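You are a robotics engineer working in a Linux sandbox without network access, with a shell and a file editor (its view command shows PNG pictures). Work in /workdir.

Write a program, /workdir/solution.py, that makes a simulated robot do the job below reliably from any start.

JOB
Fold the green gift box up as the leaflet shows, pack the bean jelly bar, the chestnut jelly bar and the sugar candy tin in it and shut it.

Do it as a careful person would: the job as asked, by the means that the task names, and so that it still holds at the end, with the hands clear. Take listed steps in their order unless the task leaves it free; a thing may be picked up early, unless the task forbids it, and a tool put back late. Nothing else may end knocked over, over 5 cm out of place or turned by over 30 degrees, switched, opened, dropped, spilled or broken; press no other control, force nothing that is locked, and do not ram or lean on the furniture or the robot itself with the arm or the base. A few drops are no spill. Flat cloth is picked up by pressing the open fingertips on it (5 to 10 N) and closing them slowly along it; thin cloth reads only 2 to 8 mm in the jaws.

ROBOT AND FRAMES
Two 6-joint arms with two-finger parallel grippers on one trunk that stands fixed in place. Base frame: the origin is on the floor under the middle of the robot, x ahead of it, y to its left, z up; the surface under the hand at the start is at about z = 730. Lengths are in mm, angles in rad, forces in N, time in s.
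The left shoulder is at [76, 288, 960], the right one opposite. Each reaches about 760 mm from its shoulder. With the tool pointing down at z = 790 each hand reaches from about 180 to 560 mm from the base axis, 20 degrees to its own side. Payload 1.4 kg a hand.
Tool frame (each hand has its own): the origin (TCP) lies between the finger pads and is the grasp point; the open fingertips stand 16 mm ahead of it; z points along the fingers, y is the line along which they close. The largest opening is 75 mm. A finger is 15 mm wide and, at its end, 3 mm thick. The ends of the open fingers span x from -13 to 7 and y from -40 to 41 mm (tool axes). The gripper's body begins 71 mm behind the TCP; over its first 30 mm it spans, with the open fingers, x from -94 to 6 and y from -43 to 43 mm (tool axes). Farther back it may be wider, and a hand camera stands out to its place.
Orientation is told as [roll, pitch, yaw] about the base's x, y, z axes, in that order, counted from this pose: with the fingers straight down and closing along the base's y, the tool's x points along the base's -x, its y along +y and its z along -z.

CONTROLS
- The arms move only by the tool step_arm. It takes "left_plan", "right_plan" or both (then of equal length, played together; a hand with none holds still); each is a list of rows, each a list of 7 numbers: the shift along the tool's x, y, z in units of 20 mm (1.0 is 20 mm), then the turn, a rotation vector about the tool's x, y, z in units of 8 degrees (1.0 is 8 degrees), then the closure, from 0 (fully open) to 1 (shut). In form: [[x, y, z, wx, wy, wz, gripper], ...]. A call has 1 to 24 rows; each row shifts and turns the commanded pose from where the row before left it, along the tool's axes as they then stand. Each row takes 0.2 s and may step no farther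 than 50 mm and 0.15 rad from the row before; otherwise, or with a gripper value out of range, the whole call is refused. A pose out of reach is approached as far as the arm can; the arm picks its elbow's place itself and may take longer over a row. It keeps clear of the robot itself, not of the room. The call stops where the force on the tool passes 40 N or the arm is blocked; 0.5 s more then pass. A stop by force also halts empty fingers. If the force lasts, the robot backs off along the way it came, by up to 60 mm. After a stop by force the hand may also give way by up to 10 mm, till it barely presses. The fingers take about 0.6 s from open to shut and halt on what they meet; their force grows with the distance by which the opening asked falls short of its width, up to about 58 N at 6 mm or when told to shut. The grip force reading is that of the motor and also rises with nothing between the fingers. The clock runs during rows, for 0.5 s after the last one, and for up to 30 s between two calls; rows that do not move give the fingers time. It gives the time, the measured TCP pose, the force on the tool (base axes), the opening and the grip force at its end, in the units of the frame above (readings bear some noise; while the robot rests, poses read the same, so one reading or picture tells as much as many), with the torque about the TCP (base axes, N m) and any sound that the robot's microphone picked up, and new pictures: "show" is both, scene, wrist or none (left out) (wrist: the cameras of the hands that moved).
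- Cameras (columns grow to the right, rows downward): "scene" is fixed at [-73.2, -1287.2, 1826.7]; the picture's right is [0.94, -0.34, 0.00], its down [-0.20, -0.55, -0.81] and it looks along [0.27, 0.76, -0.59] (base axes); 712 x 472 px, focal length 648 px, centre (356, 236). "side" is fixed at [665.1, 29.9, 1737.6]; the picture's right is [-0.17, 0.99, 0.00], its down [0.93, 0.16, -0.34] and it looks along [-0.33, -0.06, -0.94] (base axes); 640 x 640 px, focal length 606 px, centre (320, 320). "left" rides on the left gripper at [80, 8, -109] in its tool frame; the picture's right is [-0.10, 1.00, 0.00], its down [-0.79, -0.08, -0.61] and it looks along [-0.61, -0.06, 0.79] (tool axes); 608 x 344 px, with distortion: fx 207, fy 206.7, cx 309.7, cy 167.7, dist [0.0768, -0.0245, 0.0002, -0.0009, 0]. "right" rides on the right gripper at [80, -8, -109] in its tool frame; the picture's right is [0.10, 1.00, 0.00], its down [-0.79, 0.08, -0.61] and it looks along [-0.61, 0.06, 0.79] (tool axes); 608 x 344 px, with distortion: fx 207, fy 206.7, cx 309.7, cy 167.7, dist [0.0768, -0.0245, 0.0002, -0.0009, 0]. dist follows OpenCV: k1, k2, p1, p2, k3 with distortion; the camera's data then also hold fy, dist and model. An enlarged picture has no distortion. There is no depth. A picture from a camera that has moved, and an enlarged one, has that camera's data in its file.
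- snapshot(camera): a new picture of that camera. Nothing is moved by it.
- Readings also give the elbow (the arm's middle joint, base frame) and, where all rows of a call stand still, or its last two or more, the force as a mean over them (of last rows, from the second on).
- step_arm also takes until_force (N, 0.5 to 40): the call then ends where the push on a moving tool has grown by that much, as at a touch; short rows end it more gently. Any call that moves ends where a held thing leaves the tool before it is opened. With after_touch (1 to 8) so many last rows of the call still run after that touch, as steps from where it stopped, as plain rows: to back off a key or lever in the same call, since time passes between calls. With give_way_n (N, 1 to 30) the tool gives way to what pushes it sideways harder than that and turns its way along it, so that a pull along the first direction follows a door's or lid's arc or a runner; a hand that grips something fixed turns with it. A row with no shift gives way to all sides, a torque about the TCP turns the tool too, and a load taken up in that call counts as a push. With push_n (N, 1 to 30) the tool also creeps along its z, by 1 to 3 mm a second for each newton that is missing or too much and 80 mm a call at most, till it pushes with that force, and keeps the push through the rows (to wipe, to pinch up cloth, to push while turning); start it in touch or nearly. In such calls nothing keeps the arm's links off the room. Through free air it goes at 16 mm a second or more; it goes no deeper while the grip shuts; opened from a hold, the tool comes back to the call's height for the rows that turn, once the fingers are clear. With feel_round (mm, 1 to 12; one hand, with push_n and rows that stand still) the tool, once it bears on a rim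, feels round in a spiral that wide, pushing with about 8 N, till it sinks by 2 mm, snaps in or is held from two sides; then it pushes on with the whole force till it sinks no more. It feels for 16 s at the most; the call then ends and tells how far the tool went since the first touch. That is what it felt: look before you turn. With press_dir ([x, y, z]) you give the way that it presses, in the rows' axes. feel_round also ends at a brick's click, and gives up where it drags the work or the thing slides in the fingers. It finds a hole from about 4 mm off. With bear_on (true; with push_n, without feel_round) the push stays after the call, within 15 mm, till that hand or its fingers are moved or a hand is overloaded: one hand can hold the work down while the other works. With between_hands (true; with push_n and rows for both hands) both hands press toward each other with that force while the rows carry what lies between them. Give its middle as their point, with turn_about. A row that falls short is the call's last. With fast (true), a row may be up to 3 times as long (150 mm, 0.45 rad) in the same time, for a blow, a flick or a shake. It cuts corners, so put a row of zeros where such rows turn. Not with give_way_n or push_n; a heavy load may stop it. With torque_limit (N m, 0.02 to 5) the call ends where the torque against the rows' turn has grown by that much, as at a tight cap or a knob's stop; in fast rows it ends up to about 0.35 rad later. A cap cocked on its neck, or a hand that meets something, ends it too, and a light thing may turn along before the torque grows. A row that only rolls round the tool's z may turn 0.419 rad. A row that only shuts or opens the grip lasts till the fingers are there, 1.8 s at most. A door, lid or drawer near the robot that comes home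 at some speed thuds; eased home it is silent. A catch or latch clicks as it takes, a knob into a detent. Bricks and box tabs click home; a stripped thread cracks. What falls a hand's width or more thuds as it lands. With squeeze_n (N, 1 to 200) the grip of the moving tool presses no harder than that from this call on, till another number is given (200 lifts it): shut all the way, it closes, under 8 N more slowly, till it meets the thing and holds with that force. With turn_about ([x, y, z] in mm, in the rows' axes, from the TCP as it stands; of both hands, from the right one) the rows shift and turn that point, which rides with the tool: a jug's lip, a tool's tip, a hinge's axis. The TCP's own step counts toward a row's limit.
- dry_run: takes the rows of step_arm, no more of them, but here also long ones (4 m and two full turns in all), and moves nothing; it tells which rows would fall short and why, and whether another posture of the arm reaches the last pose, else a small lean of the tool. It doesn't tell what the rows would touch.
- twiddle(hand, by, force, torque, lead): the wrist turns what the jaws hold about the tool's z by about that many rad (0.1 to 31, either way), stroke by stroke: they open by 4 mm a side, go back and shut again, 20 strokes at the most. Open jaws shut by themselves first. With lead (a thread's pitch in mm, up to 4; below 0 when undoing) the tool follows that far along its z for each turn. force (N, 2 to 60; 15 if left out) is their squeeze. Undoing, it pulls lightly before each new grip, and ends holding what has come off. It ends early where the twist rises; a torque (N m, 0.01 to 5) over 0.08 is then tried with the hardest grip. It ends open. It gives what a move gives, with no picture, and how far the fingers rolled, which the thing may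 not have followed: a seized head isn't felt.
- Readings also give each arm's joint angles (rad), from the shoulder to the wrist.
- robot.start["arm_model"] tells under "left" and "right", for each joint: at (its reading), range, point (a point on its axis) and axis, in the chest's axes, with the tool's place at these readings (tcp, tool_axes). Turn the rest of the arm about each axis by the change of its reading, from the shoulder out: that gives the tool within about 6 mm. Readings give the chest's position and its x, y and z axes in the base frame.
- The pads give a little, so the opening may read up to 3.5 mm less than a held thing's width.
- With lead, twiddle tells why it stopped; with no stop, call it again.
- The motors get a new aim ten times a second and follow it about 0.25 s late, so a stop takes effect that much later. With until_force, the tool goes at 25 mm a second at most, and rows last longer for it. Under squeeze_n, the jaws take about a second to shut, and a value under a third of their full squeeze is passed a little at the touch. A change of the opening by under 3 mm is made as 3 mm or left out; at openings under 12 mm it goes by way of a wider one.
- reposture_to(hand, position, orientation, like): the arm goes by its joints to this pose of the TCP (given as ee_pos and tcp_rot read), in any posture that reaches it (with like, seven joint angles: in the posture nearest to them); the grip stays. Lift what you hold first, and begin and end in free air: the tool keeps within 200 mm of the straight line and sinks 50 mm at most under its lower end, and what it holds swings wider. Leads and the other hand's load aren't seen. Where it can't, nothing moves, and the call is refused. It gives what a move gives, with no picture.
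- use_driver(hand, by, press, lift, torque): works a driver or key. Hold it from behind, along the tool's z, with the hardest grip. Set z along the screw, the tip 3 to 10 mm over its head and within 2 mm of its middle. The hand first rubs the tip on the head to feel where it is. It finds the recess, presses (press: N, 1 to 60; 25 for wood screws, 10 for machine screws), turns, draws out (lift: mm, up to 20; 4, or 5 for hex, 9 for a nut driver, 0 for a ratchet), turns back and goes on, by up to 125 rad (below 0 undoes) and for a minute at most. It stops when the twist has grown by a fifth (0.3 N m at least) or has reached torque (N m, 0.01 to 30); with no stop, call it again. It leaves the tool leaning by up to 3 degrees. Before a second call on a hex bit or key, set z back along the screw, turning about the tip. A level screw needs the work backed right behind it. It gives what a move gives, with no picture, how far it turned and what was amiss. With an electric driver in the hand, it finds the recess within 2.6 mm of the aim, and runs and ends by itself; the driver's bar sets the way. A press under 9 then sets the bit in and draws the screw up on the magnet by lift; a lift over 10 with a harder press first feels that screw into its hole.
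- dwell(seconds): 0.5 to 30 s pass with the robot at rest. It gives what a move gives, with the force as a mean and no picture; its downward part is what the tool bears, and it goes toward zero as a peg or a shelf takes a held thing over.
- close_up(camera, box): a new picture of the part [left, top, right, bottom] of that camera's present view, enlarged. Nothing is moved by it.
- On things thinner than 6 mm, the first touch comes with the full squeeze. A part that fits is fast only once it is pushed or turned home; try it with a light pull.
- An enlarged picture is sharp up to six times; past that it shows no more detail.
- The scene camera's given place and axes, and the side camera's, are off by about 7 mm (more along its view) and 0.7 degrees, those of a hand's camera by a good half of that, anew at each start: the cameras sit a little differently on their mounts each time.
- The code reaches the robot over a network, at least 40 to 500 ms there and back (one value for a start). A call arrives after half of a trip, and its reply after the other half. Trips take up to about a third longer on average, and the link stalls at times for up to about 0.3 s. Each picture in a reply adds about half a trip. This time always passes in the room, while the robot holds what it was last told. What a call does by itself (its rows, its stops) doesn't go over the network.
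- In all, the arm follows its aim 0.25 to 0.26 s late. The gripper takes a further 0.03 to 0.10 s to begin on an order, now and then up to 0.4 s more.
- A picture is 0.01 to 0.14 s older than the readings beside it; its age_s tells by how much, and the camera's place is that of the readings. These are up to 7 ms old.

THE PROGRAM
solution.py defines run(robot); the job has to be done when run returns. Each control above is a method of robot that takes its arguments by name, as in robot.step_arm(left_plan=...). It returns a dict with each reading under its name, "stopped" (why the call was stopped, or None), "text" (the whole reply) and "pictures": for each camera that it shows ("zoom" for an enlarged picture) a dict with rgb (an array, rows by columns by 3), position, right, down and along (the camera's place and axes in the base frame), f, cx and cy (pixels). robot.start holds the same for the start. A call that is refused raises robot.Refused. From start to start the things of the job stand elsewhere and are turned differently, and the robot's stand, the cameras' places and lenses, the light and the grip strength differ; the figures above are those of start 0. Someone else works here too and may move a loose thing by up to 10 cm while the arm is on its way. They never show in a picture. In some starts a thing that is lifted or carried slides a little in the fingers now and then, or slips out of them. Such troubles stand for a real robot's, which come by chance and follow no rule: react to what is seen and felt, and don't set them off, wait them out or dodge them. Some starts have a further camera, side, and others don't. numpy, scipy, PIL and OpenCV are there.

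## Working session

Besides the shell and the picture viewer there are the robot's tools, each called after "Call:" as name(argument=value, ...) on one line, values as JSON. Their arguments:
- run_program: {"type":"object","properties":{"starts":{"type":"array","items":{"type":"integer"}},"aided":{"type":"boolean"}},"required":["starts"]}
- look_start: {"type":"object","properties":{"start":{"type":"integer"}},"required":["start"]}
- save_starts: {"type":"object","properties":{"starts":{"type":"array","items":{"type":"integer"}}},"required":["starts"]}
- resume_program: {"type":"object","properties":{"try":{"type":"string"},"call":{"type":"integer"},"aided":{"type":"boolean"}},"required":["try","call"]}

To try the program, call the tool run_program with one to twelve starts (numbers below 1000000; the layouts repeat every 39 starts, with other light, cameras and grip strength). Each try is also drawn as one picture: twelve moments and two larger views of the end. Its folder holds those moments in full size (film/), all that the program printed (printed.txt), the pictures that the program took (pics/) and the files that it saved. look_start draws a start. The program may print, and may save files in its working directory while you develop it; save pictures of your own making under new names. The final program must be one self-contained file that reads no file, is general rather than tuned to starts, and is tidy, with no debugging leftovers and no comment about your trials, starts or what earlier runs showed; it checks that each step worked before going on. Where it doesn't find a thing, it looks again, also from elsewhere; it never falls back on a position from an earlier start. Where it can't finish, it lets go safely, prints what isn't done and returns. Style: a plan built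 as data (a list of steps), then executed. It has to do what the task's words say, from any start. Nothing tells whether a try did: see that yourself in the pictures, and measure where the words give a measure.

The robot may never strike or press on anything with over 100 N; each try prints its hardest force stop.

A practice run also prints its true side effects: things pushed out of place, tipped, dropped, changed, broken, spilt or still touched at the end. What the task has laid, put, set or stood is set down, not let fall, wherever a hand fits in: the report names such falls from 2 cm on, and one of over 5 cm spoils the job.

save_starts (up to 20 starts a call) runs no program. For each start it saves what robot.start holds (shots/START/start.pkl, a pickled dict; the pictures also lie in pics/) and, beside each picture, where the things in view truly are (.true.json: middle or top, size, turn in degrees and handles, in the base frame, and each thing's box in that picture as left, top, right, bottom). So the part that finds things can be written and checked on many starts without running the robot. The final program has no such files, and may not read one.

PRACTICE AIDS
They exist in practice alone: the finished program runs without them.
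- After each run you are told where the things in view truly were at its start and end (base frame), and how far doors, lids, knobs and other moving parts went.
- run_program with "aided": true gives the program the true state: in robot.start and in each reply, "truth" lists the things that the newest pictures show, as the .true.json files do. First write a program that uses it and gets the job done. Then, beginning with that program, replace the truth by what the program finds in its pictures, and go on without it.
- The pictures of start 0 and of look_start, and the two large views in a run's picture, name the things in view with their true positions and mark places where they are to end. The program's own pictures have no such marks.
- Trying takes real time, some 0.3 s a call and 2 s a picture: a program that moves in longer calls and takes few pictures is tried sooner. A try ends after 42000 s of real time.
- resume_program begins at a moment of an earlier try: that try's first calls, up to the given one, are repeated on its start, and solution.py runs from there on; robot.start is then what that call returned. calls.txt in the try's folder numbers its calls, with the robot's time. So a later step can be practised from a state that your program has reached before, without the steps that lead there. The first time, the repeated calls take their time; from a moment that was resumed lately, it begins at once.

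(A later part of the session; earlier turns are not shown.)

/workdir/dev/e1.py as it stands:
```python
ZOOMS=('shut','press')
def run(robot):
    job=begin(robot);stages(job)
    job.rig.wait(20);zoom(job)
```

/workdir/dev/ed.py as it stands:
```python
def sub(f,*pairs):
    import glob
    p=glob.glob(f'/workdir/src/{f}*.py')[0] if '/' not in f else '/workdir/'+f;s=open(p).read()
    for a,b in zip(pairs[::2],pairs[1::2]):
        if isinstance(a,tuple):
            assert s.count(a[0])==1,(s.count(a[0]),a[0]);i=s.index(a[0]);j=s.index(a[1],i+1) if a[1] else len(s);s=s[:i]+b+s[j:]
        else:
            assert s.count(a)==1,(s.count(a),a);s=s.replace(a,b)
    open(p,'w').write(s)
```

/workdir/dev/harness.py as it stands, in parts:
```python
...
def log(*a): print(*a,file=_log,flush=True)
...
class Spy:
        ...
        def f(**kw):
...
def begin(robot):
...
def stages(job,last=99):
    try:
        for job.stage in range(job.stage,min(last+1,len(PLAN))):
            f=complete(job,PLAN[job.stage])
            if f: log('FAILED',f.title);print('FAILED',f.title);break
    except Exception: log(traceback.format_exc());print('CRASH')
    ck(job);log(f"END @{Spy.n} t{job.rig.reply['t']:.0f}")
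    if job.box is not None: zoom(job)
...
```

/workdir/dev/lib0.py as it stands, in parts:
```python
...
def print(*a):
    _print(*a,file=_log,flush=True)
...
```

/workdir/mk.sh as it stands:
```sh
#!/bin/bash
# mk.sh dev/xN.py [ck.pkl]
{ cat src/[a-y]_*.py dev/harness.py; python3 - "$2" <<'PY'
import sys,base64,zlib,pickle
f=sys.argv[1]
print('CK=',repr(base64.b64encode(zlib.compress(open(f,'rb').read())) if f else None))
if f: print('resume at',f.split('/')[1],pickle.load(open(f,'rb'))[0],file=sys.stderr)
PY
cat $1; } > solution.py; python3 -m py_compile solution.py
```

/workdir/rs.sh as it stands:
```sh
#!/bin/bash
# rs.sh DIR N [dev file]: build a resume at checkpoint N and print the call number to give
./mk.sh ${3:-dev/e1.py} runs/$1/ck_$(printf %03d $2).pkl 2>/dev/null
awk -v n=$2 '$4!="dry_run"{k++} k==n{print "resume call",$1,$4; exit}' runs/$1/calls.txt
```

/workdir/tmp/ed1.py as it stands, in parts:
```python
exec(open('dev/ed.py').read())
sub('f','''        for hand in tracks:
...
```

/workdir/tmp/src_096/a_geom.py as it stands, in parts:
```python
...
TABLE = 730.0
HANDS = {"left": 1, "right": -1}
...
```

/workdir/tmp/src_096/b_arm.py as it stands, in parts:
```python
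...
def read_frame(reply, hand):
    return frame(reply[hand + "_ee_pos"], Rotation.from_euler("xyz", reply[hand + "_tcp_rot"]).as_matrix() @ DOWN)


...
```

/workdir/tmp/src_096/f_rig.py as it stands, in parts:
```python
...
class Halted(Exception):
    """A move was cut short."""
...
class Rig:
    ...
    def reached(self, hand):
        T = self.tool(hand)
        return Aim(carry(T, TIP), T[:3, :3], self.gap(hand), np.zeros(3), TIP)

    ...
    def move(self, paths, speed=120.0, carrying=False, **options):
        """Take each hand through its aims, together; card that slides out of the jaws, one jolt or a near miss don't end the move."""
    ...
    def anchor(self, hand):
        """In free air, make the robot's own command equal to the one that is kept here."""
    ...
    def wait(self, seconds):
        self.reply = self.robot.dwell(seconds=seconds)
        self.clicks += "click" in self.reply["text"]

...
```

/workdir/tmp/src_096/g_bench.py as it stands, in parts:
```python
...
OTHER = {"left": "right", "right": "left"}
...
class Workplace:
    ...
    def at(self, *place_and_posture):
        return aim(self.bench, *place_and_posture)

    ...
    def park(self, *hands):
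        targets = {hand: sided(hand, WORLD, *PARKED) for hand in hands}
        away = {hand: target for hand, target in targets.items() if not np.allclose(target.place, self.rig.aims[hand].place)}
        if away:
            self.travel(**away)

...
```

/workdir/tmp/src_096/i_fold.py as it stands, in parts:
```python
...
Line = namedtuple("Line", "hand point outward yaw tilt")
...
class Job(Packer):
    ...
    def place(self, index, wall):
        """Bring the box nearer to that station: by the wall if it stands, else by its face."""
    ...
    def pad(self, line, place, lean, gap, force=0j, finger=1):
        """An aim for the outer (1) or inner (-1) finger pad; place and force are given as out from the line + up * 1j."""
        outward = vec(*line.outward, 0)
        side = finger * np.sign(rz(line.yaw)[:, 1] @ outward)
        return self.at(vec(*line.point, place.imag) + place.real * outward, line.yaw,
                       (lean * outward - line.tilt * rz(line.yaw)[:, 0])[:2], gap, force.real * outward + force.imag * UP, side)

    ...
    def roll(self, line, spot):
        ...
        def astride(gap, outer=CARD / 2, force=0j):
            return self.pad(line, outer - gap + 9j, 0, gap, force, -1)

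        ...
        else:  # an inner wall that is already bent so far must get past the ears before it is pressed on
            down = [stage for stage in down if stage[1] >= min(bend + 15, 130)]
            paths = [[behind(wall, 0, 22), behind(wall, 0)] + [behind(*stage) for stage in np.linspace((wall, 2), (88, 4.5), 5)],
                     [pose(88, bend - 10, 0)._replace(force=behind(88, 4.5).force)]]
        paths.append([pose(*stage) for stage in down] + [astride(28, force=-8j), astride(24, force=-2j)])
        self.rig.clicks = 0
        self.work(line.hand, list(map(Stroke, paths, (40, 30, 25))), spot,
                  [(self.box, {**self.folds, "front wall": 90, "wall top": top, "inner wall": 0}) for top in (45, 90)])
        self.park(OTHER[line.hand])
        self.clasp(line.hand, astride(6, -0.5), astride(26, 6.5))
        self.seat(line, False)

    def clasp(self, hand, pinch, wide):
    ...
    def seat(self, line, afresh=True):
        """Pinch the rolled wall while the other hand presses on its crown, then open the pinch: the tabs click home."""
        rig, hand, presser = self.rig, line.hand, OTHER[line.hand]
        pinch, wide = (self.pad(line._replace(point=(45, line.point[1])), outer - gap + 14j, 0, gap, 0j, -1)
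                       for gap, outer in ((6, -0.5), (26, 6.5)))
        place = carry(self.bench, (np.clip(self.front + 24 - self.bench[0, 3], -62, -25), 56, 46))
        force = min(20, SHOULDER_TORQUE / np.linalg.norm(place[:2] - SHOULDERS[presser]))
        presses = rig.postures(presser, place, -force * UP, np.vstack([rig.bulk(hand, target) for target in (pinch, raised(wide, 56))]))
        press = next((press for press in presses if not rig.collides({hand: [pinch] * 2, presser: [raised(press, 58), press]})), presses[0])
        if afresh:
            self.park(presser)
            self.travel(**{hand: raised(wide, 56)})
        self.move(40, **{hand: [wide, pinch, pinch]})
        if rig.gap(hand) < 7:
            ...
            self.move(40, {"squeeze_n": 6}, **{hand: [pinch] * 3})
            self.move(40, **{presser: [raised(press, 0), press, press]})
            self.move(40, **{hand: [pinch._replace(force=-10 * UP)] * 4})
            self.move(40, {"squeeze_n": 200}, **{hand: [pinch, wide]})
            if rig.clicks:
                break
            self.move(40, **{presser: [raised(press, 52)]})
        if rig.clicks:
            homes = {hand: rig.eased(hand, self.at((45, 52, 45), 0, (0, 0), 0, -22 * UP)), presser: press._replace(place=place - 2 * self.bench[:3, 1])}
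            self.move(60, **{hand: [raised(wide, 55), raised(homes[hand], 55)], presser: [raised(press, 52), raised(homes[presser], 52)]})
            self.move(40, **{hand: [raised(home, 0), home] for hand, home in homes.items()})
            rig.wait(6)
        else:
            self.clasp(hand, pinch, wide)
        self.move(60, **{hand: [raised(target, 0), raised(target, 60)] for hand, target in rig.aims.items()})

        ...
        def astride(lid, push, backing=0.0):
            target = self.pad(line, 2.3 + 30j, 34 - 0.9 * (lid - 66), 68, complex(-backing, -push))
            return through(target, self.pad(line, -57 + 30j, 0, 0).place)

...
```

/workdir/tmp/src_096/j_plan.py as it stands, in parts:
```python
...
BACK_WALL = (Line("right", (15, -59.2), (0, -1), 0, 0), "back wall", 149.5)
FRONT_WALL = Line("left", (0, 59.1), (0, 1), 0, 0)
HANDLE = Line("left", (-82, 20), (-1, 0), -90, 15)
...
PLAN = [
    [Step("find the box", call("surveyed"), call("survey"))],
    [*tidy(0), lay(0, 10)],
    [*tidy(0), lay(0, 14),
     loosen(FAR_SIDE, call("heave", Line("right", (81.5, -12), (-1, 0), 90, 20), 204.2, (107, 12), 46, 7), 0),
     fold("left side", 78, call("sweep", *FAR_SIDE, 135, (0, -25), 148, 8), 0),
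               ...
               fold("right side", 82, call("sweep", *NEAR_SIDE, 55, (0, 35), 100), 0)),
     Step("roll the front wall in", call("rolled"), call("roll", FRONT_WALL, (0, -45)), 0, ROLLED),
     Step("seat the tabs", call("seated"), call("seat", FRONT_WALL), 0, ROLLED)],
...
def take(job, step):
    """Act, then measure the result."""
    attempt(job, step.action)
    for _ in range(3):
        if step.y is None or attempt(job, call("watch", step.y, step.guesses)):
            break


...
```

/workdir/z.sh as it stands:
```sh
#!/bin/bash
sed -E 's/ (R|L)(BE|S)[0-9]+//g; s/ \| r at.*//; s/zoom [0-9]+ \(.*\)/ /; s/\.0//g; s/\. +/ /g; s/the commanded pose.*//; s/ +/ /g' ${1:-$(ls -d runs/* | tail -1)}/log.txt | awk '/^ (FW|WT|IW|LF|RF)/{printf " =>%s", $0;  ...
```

```bash
cd /workdir && cat > dev/e9.py <<'E'
ZOOMS=('roll',)
def clasp(job,hand,pinch,wide):
    for k in range(2):
        job.move(20,left=[pinch]*8);job.move(20,left=[wide]);log('grip',job.rig.reply['left_grip_force'])
Job.clasp=clasp
Job.seat=lambda *a:None
def run(robot):
    job=begin(robot);rig=job.rig;rig.wait(0.5)
    for h,a in rig.arms.items(): a.command=read_frame(rig.reply,h);a.adrift=True;rig.anchor(h)
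    rig.aims={h:rig.reached(h) for h in HANDS}
    take(job,PLAN[4][-2]._replace(y=None))
E
./rs.sh 092_start121 316 dev/e9.py
```

```text
resume call 380 snapshot
```

Call:
resume_program(try="092_start121", call=380, aided=true)

```text
start 121: the program ran to its end; ended at 878 s after 31 calls; force stops 0; side effects: sweets box front is still touched; sweets box inner is still touched; picture: runs/101_start121/film.png
truly, at the start (base frame, mm): green gift box middle [463.0, -90.0, 731.0], turned 168.0 degrees; bean jelly bar middle [300.0, 18.0, 739.0], turned 117.0 degrees; green gift box inside top [462.0, -92.0, 733.0], turned 168.0 degrees; chestnut jelly bar middle [417.0, 242.0, 739.0], turned -51.0 degrees; sugar candy tin middle [275.0, -147.0, 739.0], turned 42.0 degrees; green gift box right back ear middle [346.0, -146.0, 731.0], turned to 0.0 degrees (shut 90.0, open 0.0); green gift box right lid wing middle [340.0, -225.0, 731.0], turned to 0.0 degrees (shut 90.0, open 0.0); green gift box right side middle [363.0, -69.0, 731.0], turned to 0.0 degrees (shut 90.0, open 0.0); green gift box right front ear middle [380.0, 10.0, 731.0], turned to -0.0 degrees (shut 90.0, open 0.0); green gift box back wall middle [446.0, -168.0, 731.0], turned to -0.0 degrees (shut 90.0, open 0.0); green gift box lid middle [430.0, -241.0, 731.0], turned to -0.0 degrees (shut 90.0, open 0.0); green gift box inner wall middle [489.0, 34.0, 731.0], turned to 0.0 degrees (shut 90.0, open 0.0); green gift box wall top middle [484.0, 11.0, 731.0], turned to -0.0 degrees (shut 90.0, open 0.0); green gift box lid flap middle [416.0, -310.0, 731.0], turned to 0.0 degrees (shut 90.0, open 0.0); green gift box front wall middle [479.0, -12.0, 731.0], turned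 to -0.0 degrees (shut 90.0, open 0.0); green gift box left back ear middle [546.0, -189.0, 731.0], turned to 0.0 degrees (shut 90.0, open 0.0)
truly, at the end (base frame, mm): green gift box middle [393.0, 83.0, 732.0], turned -165.0 degrees; bean jelly bar middle [303.0, 320.0, 739.0], turned 180.0 degrees; green gift box inside top [394.0, 81.0, 733.0], turned -165.0 degrees; chestnut jelly bar middle [415.0, 351.0, 739.0], turned 0.0 degrees; sugar candy tin middle [309.0, 391.0, 739.0], turned -20.0 degrees; green gift box inner wall middle [382.0, 128.0, 760.0], turned to 112.5 degrees (shut 90.0, open 0.0); green gift box front wall middle [378.0, 141.0, 752.0], turned to 88.4 degrees (shut 90.0, open 0.0); green gift box wall top middle [379.0, 139.0, 775.0], turned to 42.2 degrees (shut 90.0, open 0.0); green gift box right front ear middle [324.0, 123.0, 753.0], turned to 89.4 degrees (shut 90.0, open 0.0); green gift box left front ear middle [434.0, 151.0, 753.0], turned to 89.4 degrees (shut 90.0, open 0.0); green gift box right side middle [314.0, 62.0, 752.0], turned to 87.5 degrees (shut 90.0, open 0.0); green gift box left side middle [473.0, 104.0, 752.0], turned to 87.6 degrees (shut 90.0, open 0.0); green gift box right back ear middle [350.0, 16.0, 753.0], turned to 93.8 degrees (shut 90.0, open 0.0); green gift box left back ear middle [464.0, 44.0, 753.0], turned to 91.1 degrees (shut 90.0, open 0.0); green gift box back wall middle [413.0, 6.0, 732.0], turned to -0.1 degrees (shut 90.0, open 0.0); green gift box lid middle [432.0, -67.0, 732.0], turned to -0.0 degrees (shut 90.0, open 0.0)
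truly, parts that move: green gift box right back ear turns from 90 (shut) to 0 (open) degrees: 0 at the start, 0 to 93.8 on the way, 93.8 at the end; green gift box right lid wing turns from 90 (shut) to 0 (open) degrees: 0 at the start, 0 to 0 on the way, 0 at the end; green gift box right side turns from 90 (shut) to 0 (open) degrees: 0 at the start, 0 to 87.6 on the way, 87.5 at the end; green gift box right front ear turns from 90 (shut) to 0 (open) degrees: -0 at the start, -0 to 90 on the way, 89.4 at the end; green gift box back wall turns from 90 (shut) to 0 (open) degrees: -0 at the start, -0.2 to 0.7 on the way, -0.1 at the end; green gift box lid turns from 90 (shut) to 0 (open) degrees: -0 at the start, -0 to 0.1 on the way, -0 at the end; green gift box inner wall turns from 90 (shut) to 0 (open) degrees: 0 at the start, 0 to 120.9 on the way, 112.5 at the end; green gift box wall top turns from 90 (shut) to 0 (open) degrees: -0 at the start, -0 to 58.9 on the way, 42.2 at the end
```

```bash
cd /workdir && ./z.sh
```

```text
> roll the front wall in @319 t836
 321 l at [-102 -1 21.] aim [-100 -0 22.] f[0 0 0.] F[-1 -0 1.] g75 => IW76 WT24 FW52 LFE87 RFE86
 324 r at [46 -6 0.] aim [45 -0 3.] f[ 0 0 -14.] F[ 0 -2 16.] g0 => IW76 WT24 FW52 LFE87 RFE86
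 326 l at [-57 1 31.] aim [-62 -0 29.] f[ 4 -0 0.] F[-3 -0 -1.] g75 => IW76 WT24 FW91 LFE91 RFE90
 328 l at [-19 1 49.] aim [-28 -0 47.] f[ 4 -0 0.] F[-2 3 -3.] g40 => IW76 WT23 FW90 LFE90 RFE90
 !! 330 stopped in row 14 (left hand): the held thing left the tool; 
 331 l at [-37 0 4.] aim [-37 -0 9.] f[ 0 0 -2.] F[ 1 -1 -1.] g24 => IW111 WT44 FW89 LFE89 RFE89
 333 r at [50 -5 10.] aim [45 -0 17.] f[0 0 0.] F[-2 3 -2.] g0 => IW111 WT44 FW89 LFE89 RFE89
 337 l at [-54 -1 7.] aim [-53 -0 9.] f[0 0 0.] F[ 0 0 -1.] g9 => IW120 WT59 FW91 LFE90 RFE90
 339 l at [-40 -0 9.] aim [-40 -0 9.] f[0 0 0.] F[-0 -0 -0.] g26 => IW107 WT46 FW88 LFE89 RFE89
grip 1.6
 341 l at [-53 -0 8.] aim [-53 -0 9.] f[0 0 0.] F[1 1 1.] g9 => IW121 WT58 FW91 LFE90 RFE90
 343 l at [-40 0 10.] aim [-40 -0 9.] f[0 0 0.] F[-0 -0 -1.] g24 => IW112 WT42 FW88 LFE89 RFE89
grip 2.3
```

```bash
cd /workdir && python3 - <<'E'
exec(open('dev/ed.py').read())
sub('i',
'''        self.park(OTHER[line.hand])
        self.clasp(line.hand, astride(6, -0.5), astride(26, 6.5))
        self.seat(line, False)
''','''        if self.rig.reached(line.hand).place[2] > TABLE + 33:
            raise Halted("the inner wall did not go down")
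        self.park(OTHER[line.hand])
        self.move(20, **{line.hand: [astride(6, -0.5)] * 8})
        self.seat(line, False)
''',
'''        pinch, wide = (self.pad(line._replace(point=(45, line.point[1])), outer - gap + 14j, 0, gap, 0j, -1)
                       for gap, outer in ((6, -0.5), (26, 6.5)))
''','''        pinch, wide = (self.pad(line, outer - gap + 14j, 0, gap, 0j, -1) for gap, outer in ((6, -0.5), (26, 6.5)))
''',
'self.at((45, 52, 45), 0','self.at((line.point[0], 52, 45), 0')
sub('j','FRONT_WALL = Line("left", (0, 59.1)','FRONT_WALL = Line("left", (45, 59.1)','call("roll", FRONT_WALL, (0, -45))','call("roll", FRONT_WALL, (12, -42))')
E
cat > dev/e9.py <<'E'
ZOOMS=('roll',)
def run(robot):
    job=begin(robot);rig=job.rig;rig.wait(0.5)
    for h,a in rig.arms.items(): a.command=read_frame(rig.reply,h);a.adrift=True;rig.anchor(h)
    rig.aims={h:rig.reached(h) for h in HANDS}
    take(job,PLAN[4][-2])
E
./rs.sh 092_start121 316 dev/e9.py
```

```text
resume call 380 snapshot
```

Call:
resume_program(try="092_start121", call=380, aided=true)

```text
start 121: the program ran to its end; ended at 927 s after 62 calls; force stops 0; side effects: none; picture: runs/102_start121/film.png
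truly, at the start (base frame, mm): green gift box middle [463.0, -90.0, 731.0], turned 168.0 degrees; bean jelly bar middle [300.0, 18.0, 739.0], turned 117.0 degrees; green gift box inside top [462.0, -92.0, 733.0], turned 168.0 degrees; chestnut jelly bar middle [417.0, 242.0, 739.0], turned -51.0 degrees; sugar candy tin middle [275.0, -147.0, 739.0], turned 42.0 degrees; green gift box right back ear middle [346.0, -146.0, 731.0], turned to 0.0 degrees (shut 90.0, open 0.0); green gift box right lid wing middle [340.0, -225.0, 731.0], turned to 0.0 degrees (shut 90.0, open 0.0); green gift box right side middle [363.0, -69.0, 731.0], turned to 0.0 degrees (shut 90.0, open 0.0); green gift box right front ear middle [380.0, 10.0, 731.0], turned to -0.0 degrees (shut 90.0, open 0.0); green gift box back wall middle [446.0, -168.0, 731.0], turned to -0.0 degrees (shut 90.0, open 0.0); green gift box lid middle [430.0, -241.0, 731.0], turned to -0.0 degrees (shut 90.0, open 0.0); green gift box inner wall middle [489.0, 34.0, 731.0], turned to 0.0 degrees (shut 90.0, open 0.0); green gift box wall top middle [484.0, 11.0, 731.0], turned to -0.0 degrees (shut 90.0, open 0.0); green gift box lid flap middle [416.0, -310.0, 731.0], turned to 0.0 degrees (shut 90.0, open 0.0); green gift box front wall middle [479.0, -12.0, 731.0], turned to -0.0 degrees (shut 90.0, open 0.0); green gift box left back ear middle [546.0, -189.0, 731.0], turned to 0.0 degrees (shut 90.0, open 0.0)
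truly, at the end (base frame, mm): green gift box middle [396.0, 80.0, 732.0], turned -166.0 degrees; bean jelly bar middle [303.0, 320.0, 739.0], turned 180.0 degrees; green gift box inside top [397.0, 78.0, 733.0], turned -166.0 degrees; chestnut jelly bar middle [415.0, 351.0, 739.0], turned 0.0 degrees; sugar candy tin middle [309.0, 391.0, 739.0], turned -20.0 degrees; green gift box wall top middle [383.0, 134.0, 772.0], turned to 92.4 degrees (shut 90.0, open 0.0); green gift box front wall middle [382.0, 137.0, 752.0], turned to 89.3 degrees (shut 90.0, open 0.0); green gift box inner wall middle [384.0, 130.0, 752.0], turned to 86.6 degrees (shut 90.0, open 0.0); green gift box right front ear middle [328.0, 120.0, 752.0], turned to 89.5 degrees (shut 90.0, open 0.0); green gift box right back ear middle [353.0, 13.0, 752.0], turned to 93.8 degrees (shut 90.0, open 0.0); green gift box left front ear middle [437.0, 147.0, 752.0], turned to 89.5 degrees (shut 90.0, open 0.0); green gift box back wall middle [416.0, 2.0, 732.0], turned to 0.0 degrees (shut 90.0, open 0.0); green gift box left back ear middle [466.0, 40.0, 752.0], turned to 91.1 degrees (shut 90.0, open 0.0); green gift box lid middle [434.0, -70.0, 732.0], turned to -0.1 degrees (shut 90.0, open 0.0); green gift box right side middle [317.0, 60.0, 752.0], turned to 89.7 degrees (shut 90.0, open 0.0); green gift box left side middle [475.0, 99.0, 752.0], turned to 89.7 degrees (shut 90.0, open 0.0)
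truly, parts that move: green gift box right back ear turns from 90 (shut) to 0 (open) degrees: 0 at the start, 0 to 93.8 on the way, 93.8 at the end; green gift box right lid wing turns from 90 (shut) to 0 (open) degrees: 0 at the start, 0 to 1.4 on the way, 1.4 at the end; green gift box right side turns from 90 (shut) to 0 (open) degrees: 0 at the start, 0 to 89.7 on the way, 89.7 at the end; green gift box right front ear turns from 90 (shut) to 0 (open) degrees: -0 at the start, -0 to 90.2 on the way, 89.5 at the end; green gift box back wall turns from 90 (shut) to 0 (open) degrees: -0 at the start, -0.6 to 0.3 on the way, 0 at the end; green gift box lid turns from 90 (shut) to 0 (open) degrees: -0 at the start, -0.1 to 0.2 on the way, -0.1 at the end; green gift box inner wall turns from 90 (shut) to 0 (open) degrees: 0 at the start, 0 to 121.4 on the way, 86.6 at the end; green gift box wall top turns from 90 (shut) to 0 (open) degrees: -0 at the start, -0 to 93.9 on the way, 92.4 at the end
```

```bash
cd /workdir && ./z.sh | sed -E 's/ (LFE|RFE)(89|90)//g; s/ aim \[[^]]*\]//' | head -40
```

```text
> roll the front wall in @319 t836
 321 l at [-101 44 22.] f[0 0 0.] F[-1 1 1.] g75 => IW76 WT24 FW52 LFE87 RFE86
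 324 r at [43 7 0.] f[ 0 0 -13.] F[-1 -1 14.] g0 => IW76 WT24 FW52 LFE87 RFE86
 326 l at [-57 45 31.] f[ 4 -0 0.] F[-5 -2 -0.] g75 => IW76 WT24 FW91 LFE91
 328 l at [-19 46 47.] f[ 4 -0 0.] F[-4 -0 -2.] g40 => IW76 WT23 FW90 LFE91
 !! 330 stopped in row 14 (left hand): the held thing left the tool; 
 331 l at [-37 43 4.] f[ 0 0 -2.] F[ 1 -0 -1.] g23 => IW116 WT43 FW90
 333 r at [46 8 10.] f[0 0 0.] F[-0 -0 -1.] g0 => IW116 WT43 FW90
 337 l at [-54 45 6.] f[0 0 0.] F[ 0 1 -0.] g9 => IW120 WT59 FW91
 339 l at [-53 45 13.] f[0 0 0.] F[ 1 1 -1.] g8 => IW121 WT58 FW91
 342 r at [-55 -63 57.] f[0 0 0.] F[ 0 -0 0.] g0 => IW120 WT59 FW91
 344 l at [-53 44 13.] f[0 0 0.] F[-0 0 -1.] g8 => IW120 WT59 FW91
 346 r at [-55 -65 45.] f[ 0 0 -13.] F[ 0 0 15.] g0 => IW120 WT59 FW91
 348 l at [-56 47 6.] f[ 0 0 -10.] F[2 4 9.] g8 => IW119 WT60 FW91
 350 l at [-39 46 13.] f[0 0 0.] F[-1 -1 -1.] g25 => IW91 WT65 FW90
 352 r at [-57 -61 52.] f[0 0 0.] F[-1 2 -1.] g0 => IW100 WT56 FW88
 354 l at [-52 46 14.] f[0 0 0.] F[ 2 3 -1.] g8 => IW121 WT58 FW91
 356 r at [-55 -65 45.] f[ 0 0 -13.] F[-0 0 16.] g0 => IW119 WT61 FW91
 !! 358 heard: click, click
 358 l at [-54 46 9.] f[ 0 0 -10.] F[2 0 8.] g9 => IW100 WT80 FW90
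 360 l at [-40 46 14.] f[0 0 0.] F[-1 -0 -0.] g25 => IW100 WT80 FW90
 362 l at [-52 45 54.] f[0 0 0.] F[ 0 -0 -0.] g0 => IW100 WT79 FW89
 364 l at [-52 45 41.] f[ 0 0 -22.] F[ 1 0 23.] g0 => IW87 WT94 FW91
 367 l at [-51 45 59.] f[0 0 0.] F[-1 1 -1.] g0 => IW87 WT92 FW89
 look 372 688/131 [388 79.] -76 d[-8 -1.]0 t0 FW89 WT47(92) IW49(87) LFE84(90) RFE85(90)
```

```bash
cd /workdir; cp -r src tmp/src_102; cat > dev/e2.py <<'E'
ZOOMS=()
def run(robot):
    job=begin(robot);stages(job,4)
E
./mk.sh dev/e2.py; cat > tmp/rl.py <<'E'
import glob,re,sys
for d in sorted(sum([glob.glob(f'runs/{p}*') for p in sys.argv[1:]],[])):
    L=open(d+'/log.txt').read().split('\n')
    for i in [k for k,l in enumerate(L) if l.startswith(('> roll','> seat'))]:
        j=next(k for k in range(i+1,len(L)) if L[k].startswith('  look'))
        B=L[i:j];f=lambda s:','.join(str(round(float(x))) for x in s.split())
        ls=[m for m in (re.search(r'l at \[(.*?)\] aim \[(.*?)\] f\[(.*?)\] F\[(.*?)\] g(\d+)',l) for l in B) if m]
        rs=[m for m in (re.search(r'^      \. \d+ r at \[(.*?)\] aim \[(.*?)\] f',l) for l in B) if m and float(m[2].split()[2])==46]
        print(d[5:].replace('_start',':'),L[i][2:6],' '.join(f"{f(m[1])}g{m[5]}" for m in ls[1:5]),''.join(c for c,w in (('H','held'),('F','limit'),('B','blocked'),('X','HALT'),('C','click')) if any(w in l for l in B)),[f(m[1]).split(',')[2] for m in rs],re.search(r'\[.*?\] -?\d+',L[j])[0],*re.findall(r'(?:FW|WT)\S+',L[j]))
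E
```

```text
(no output)
```

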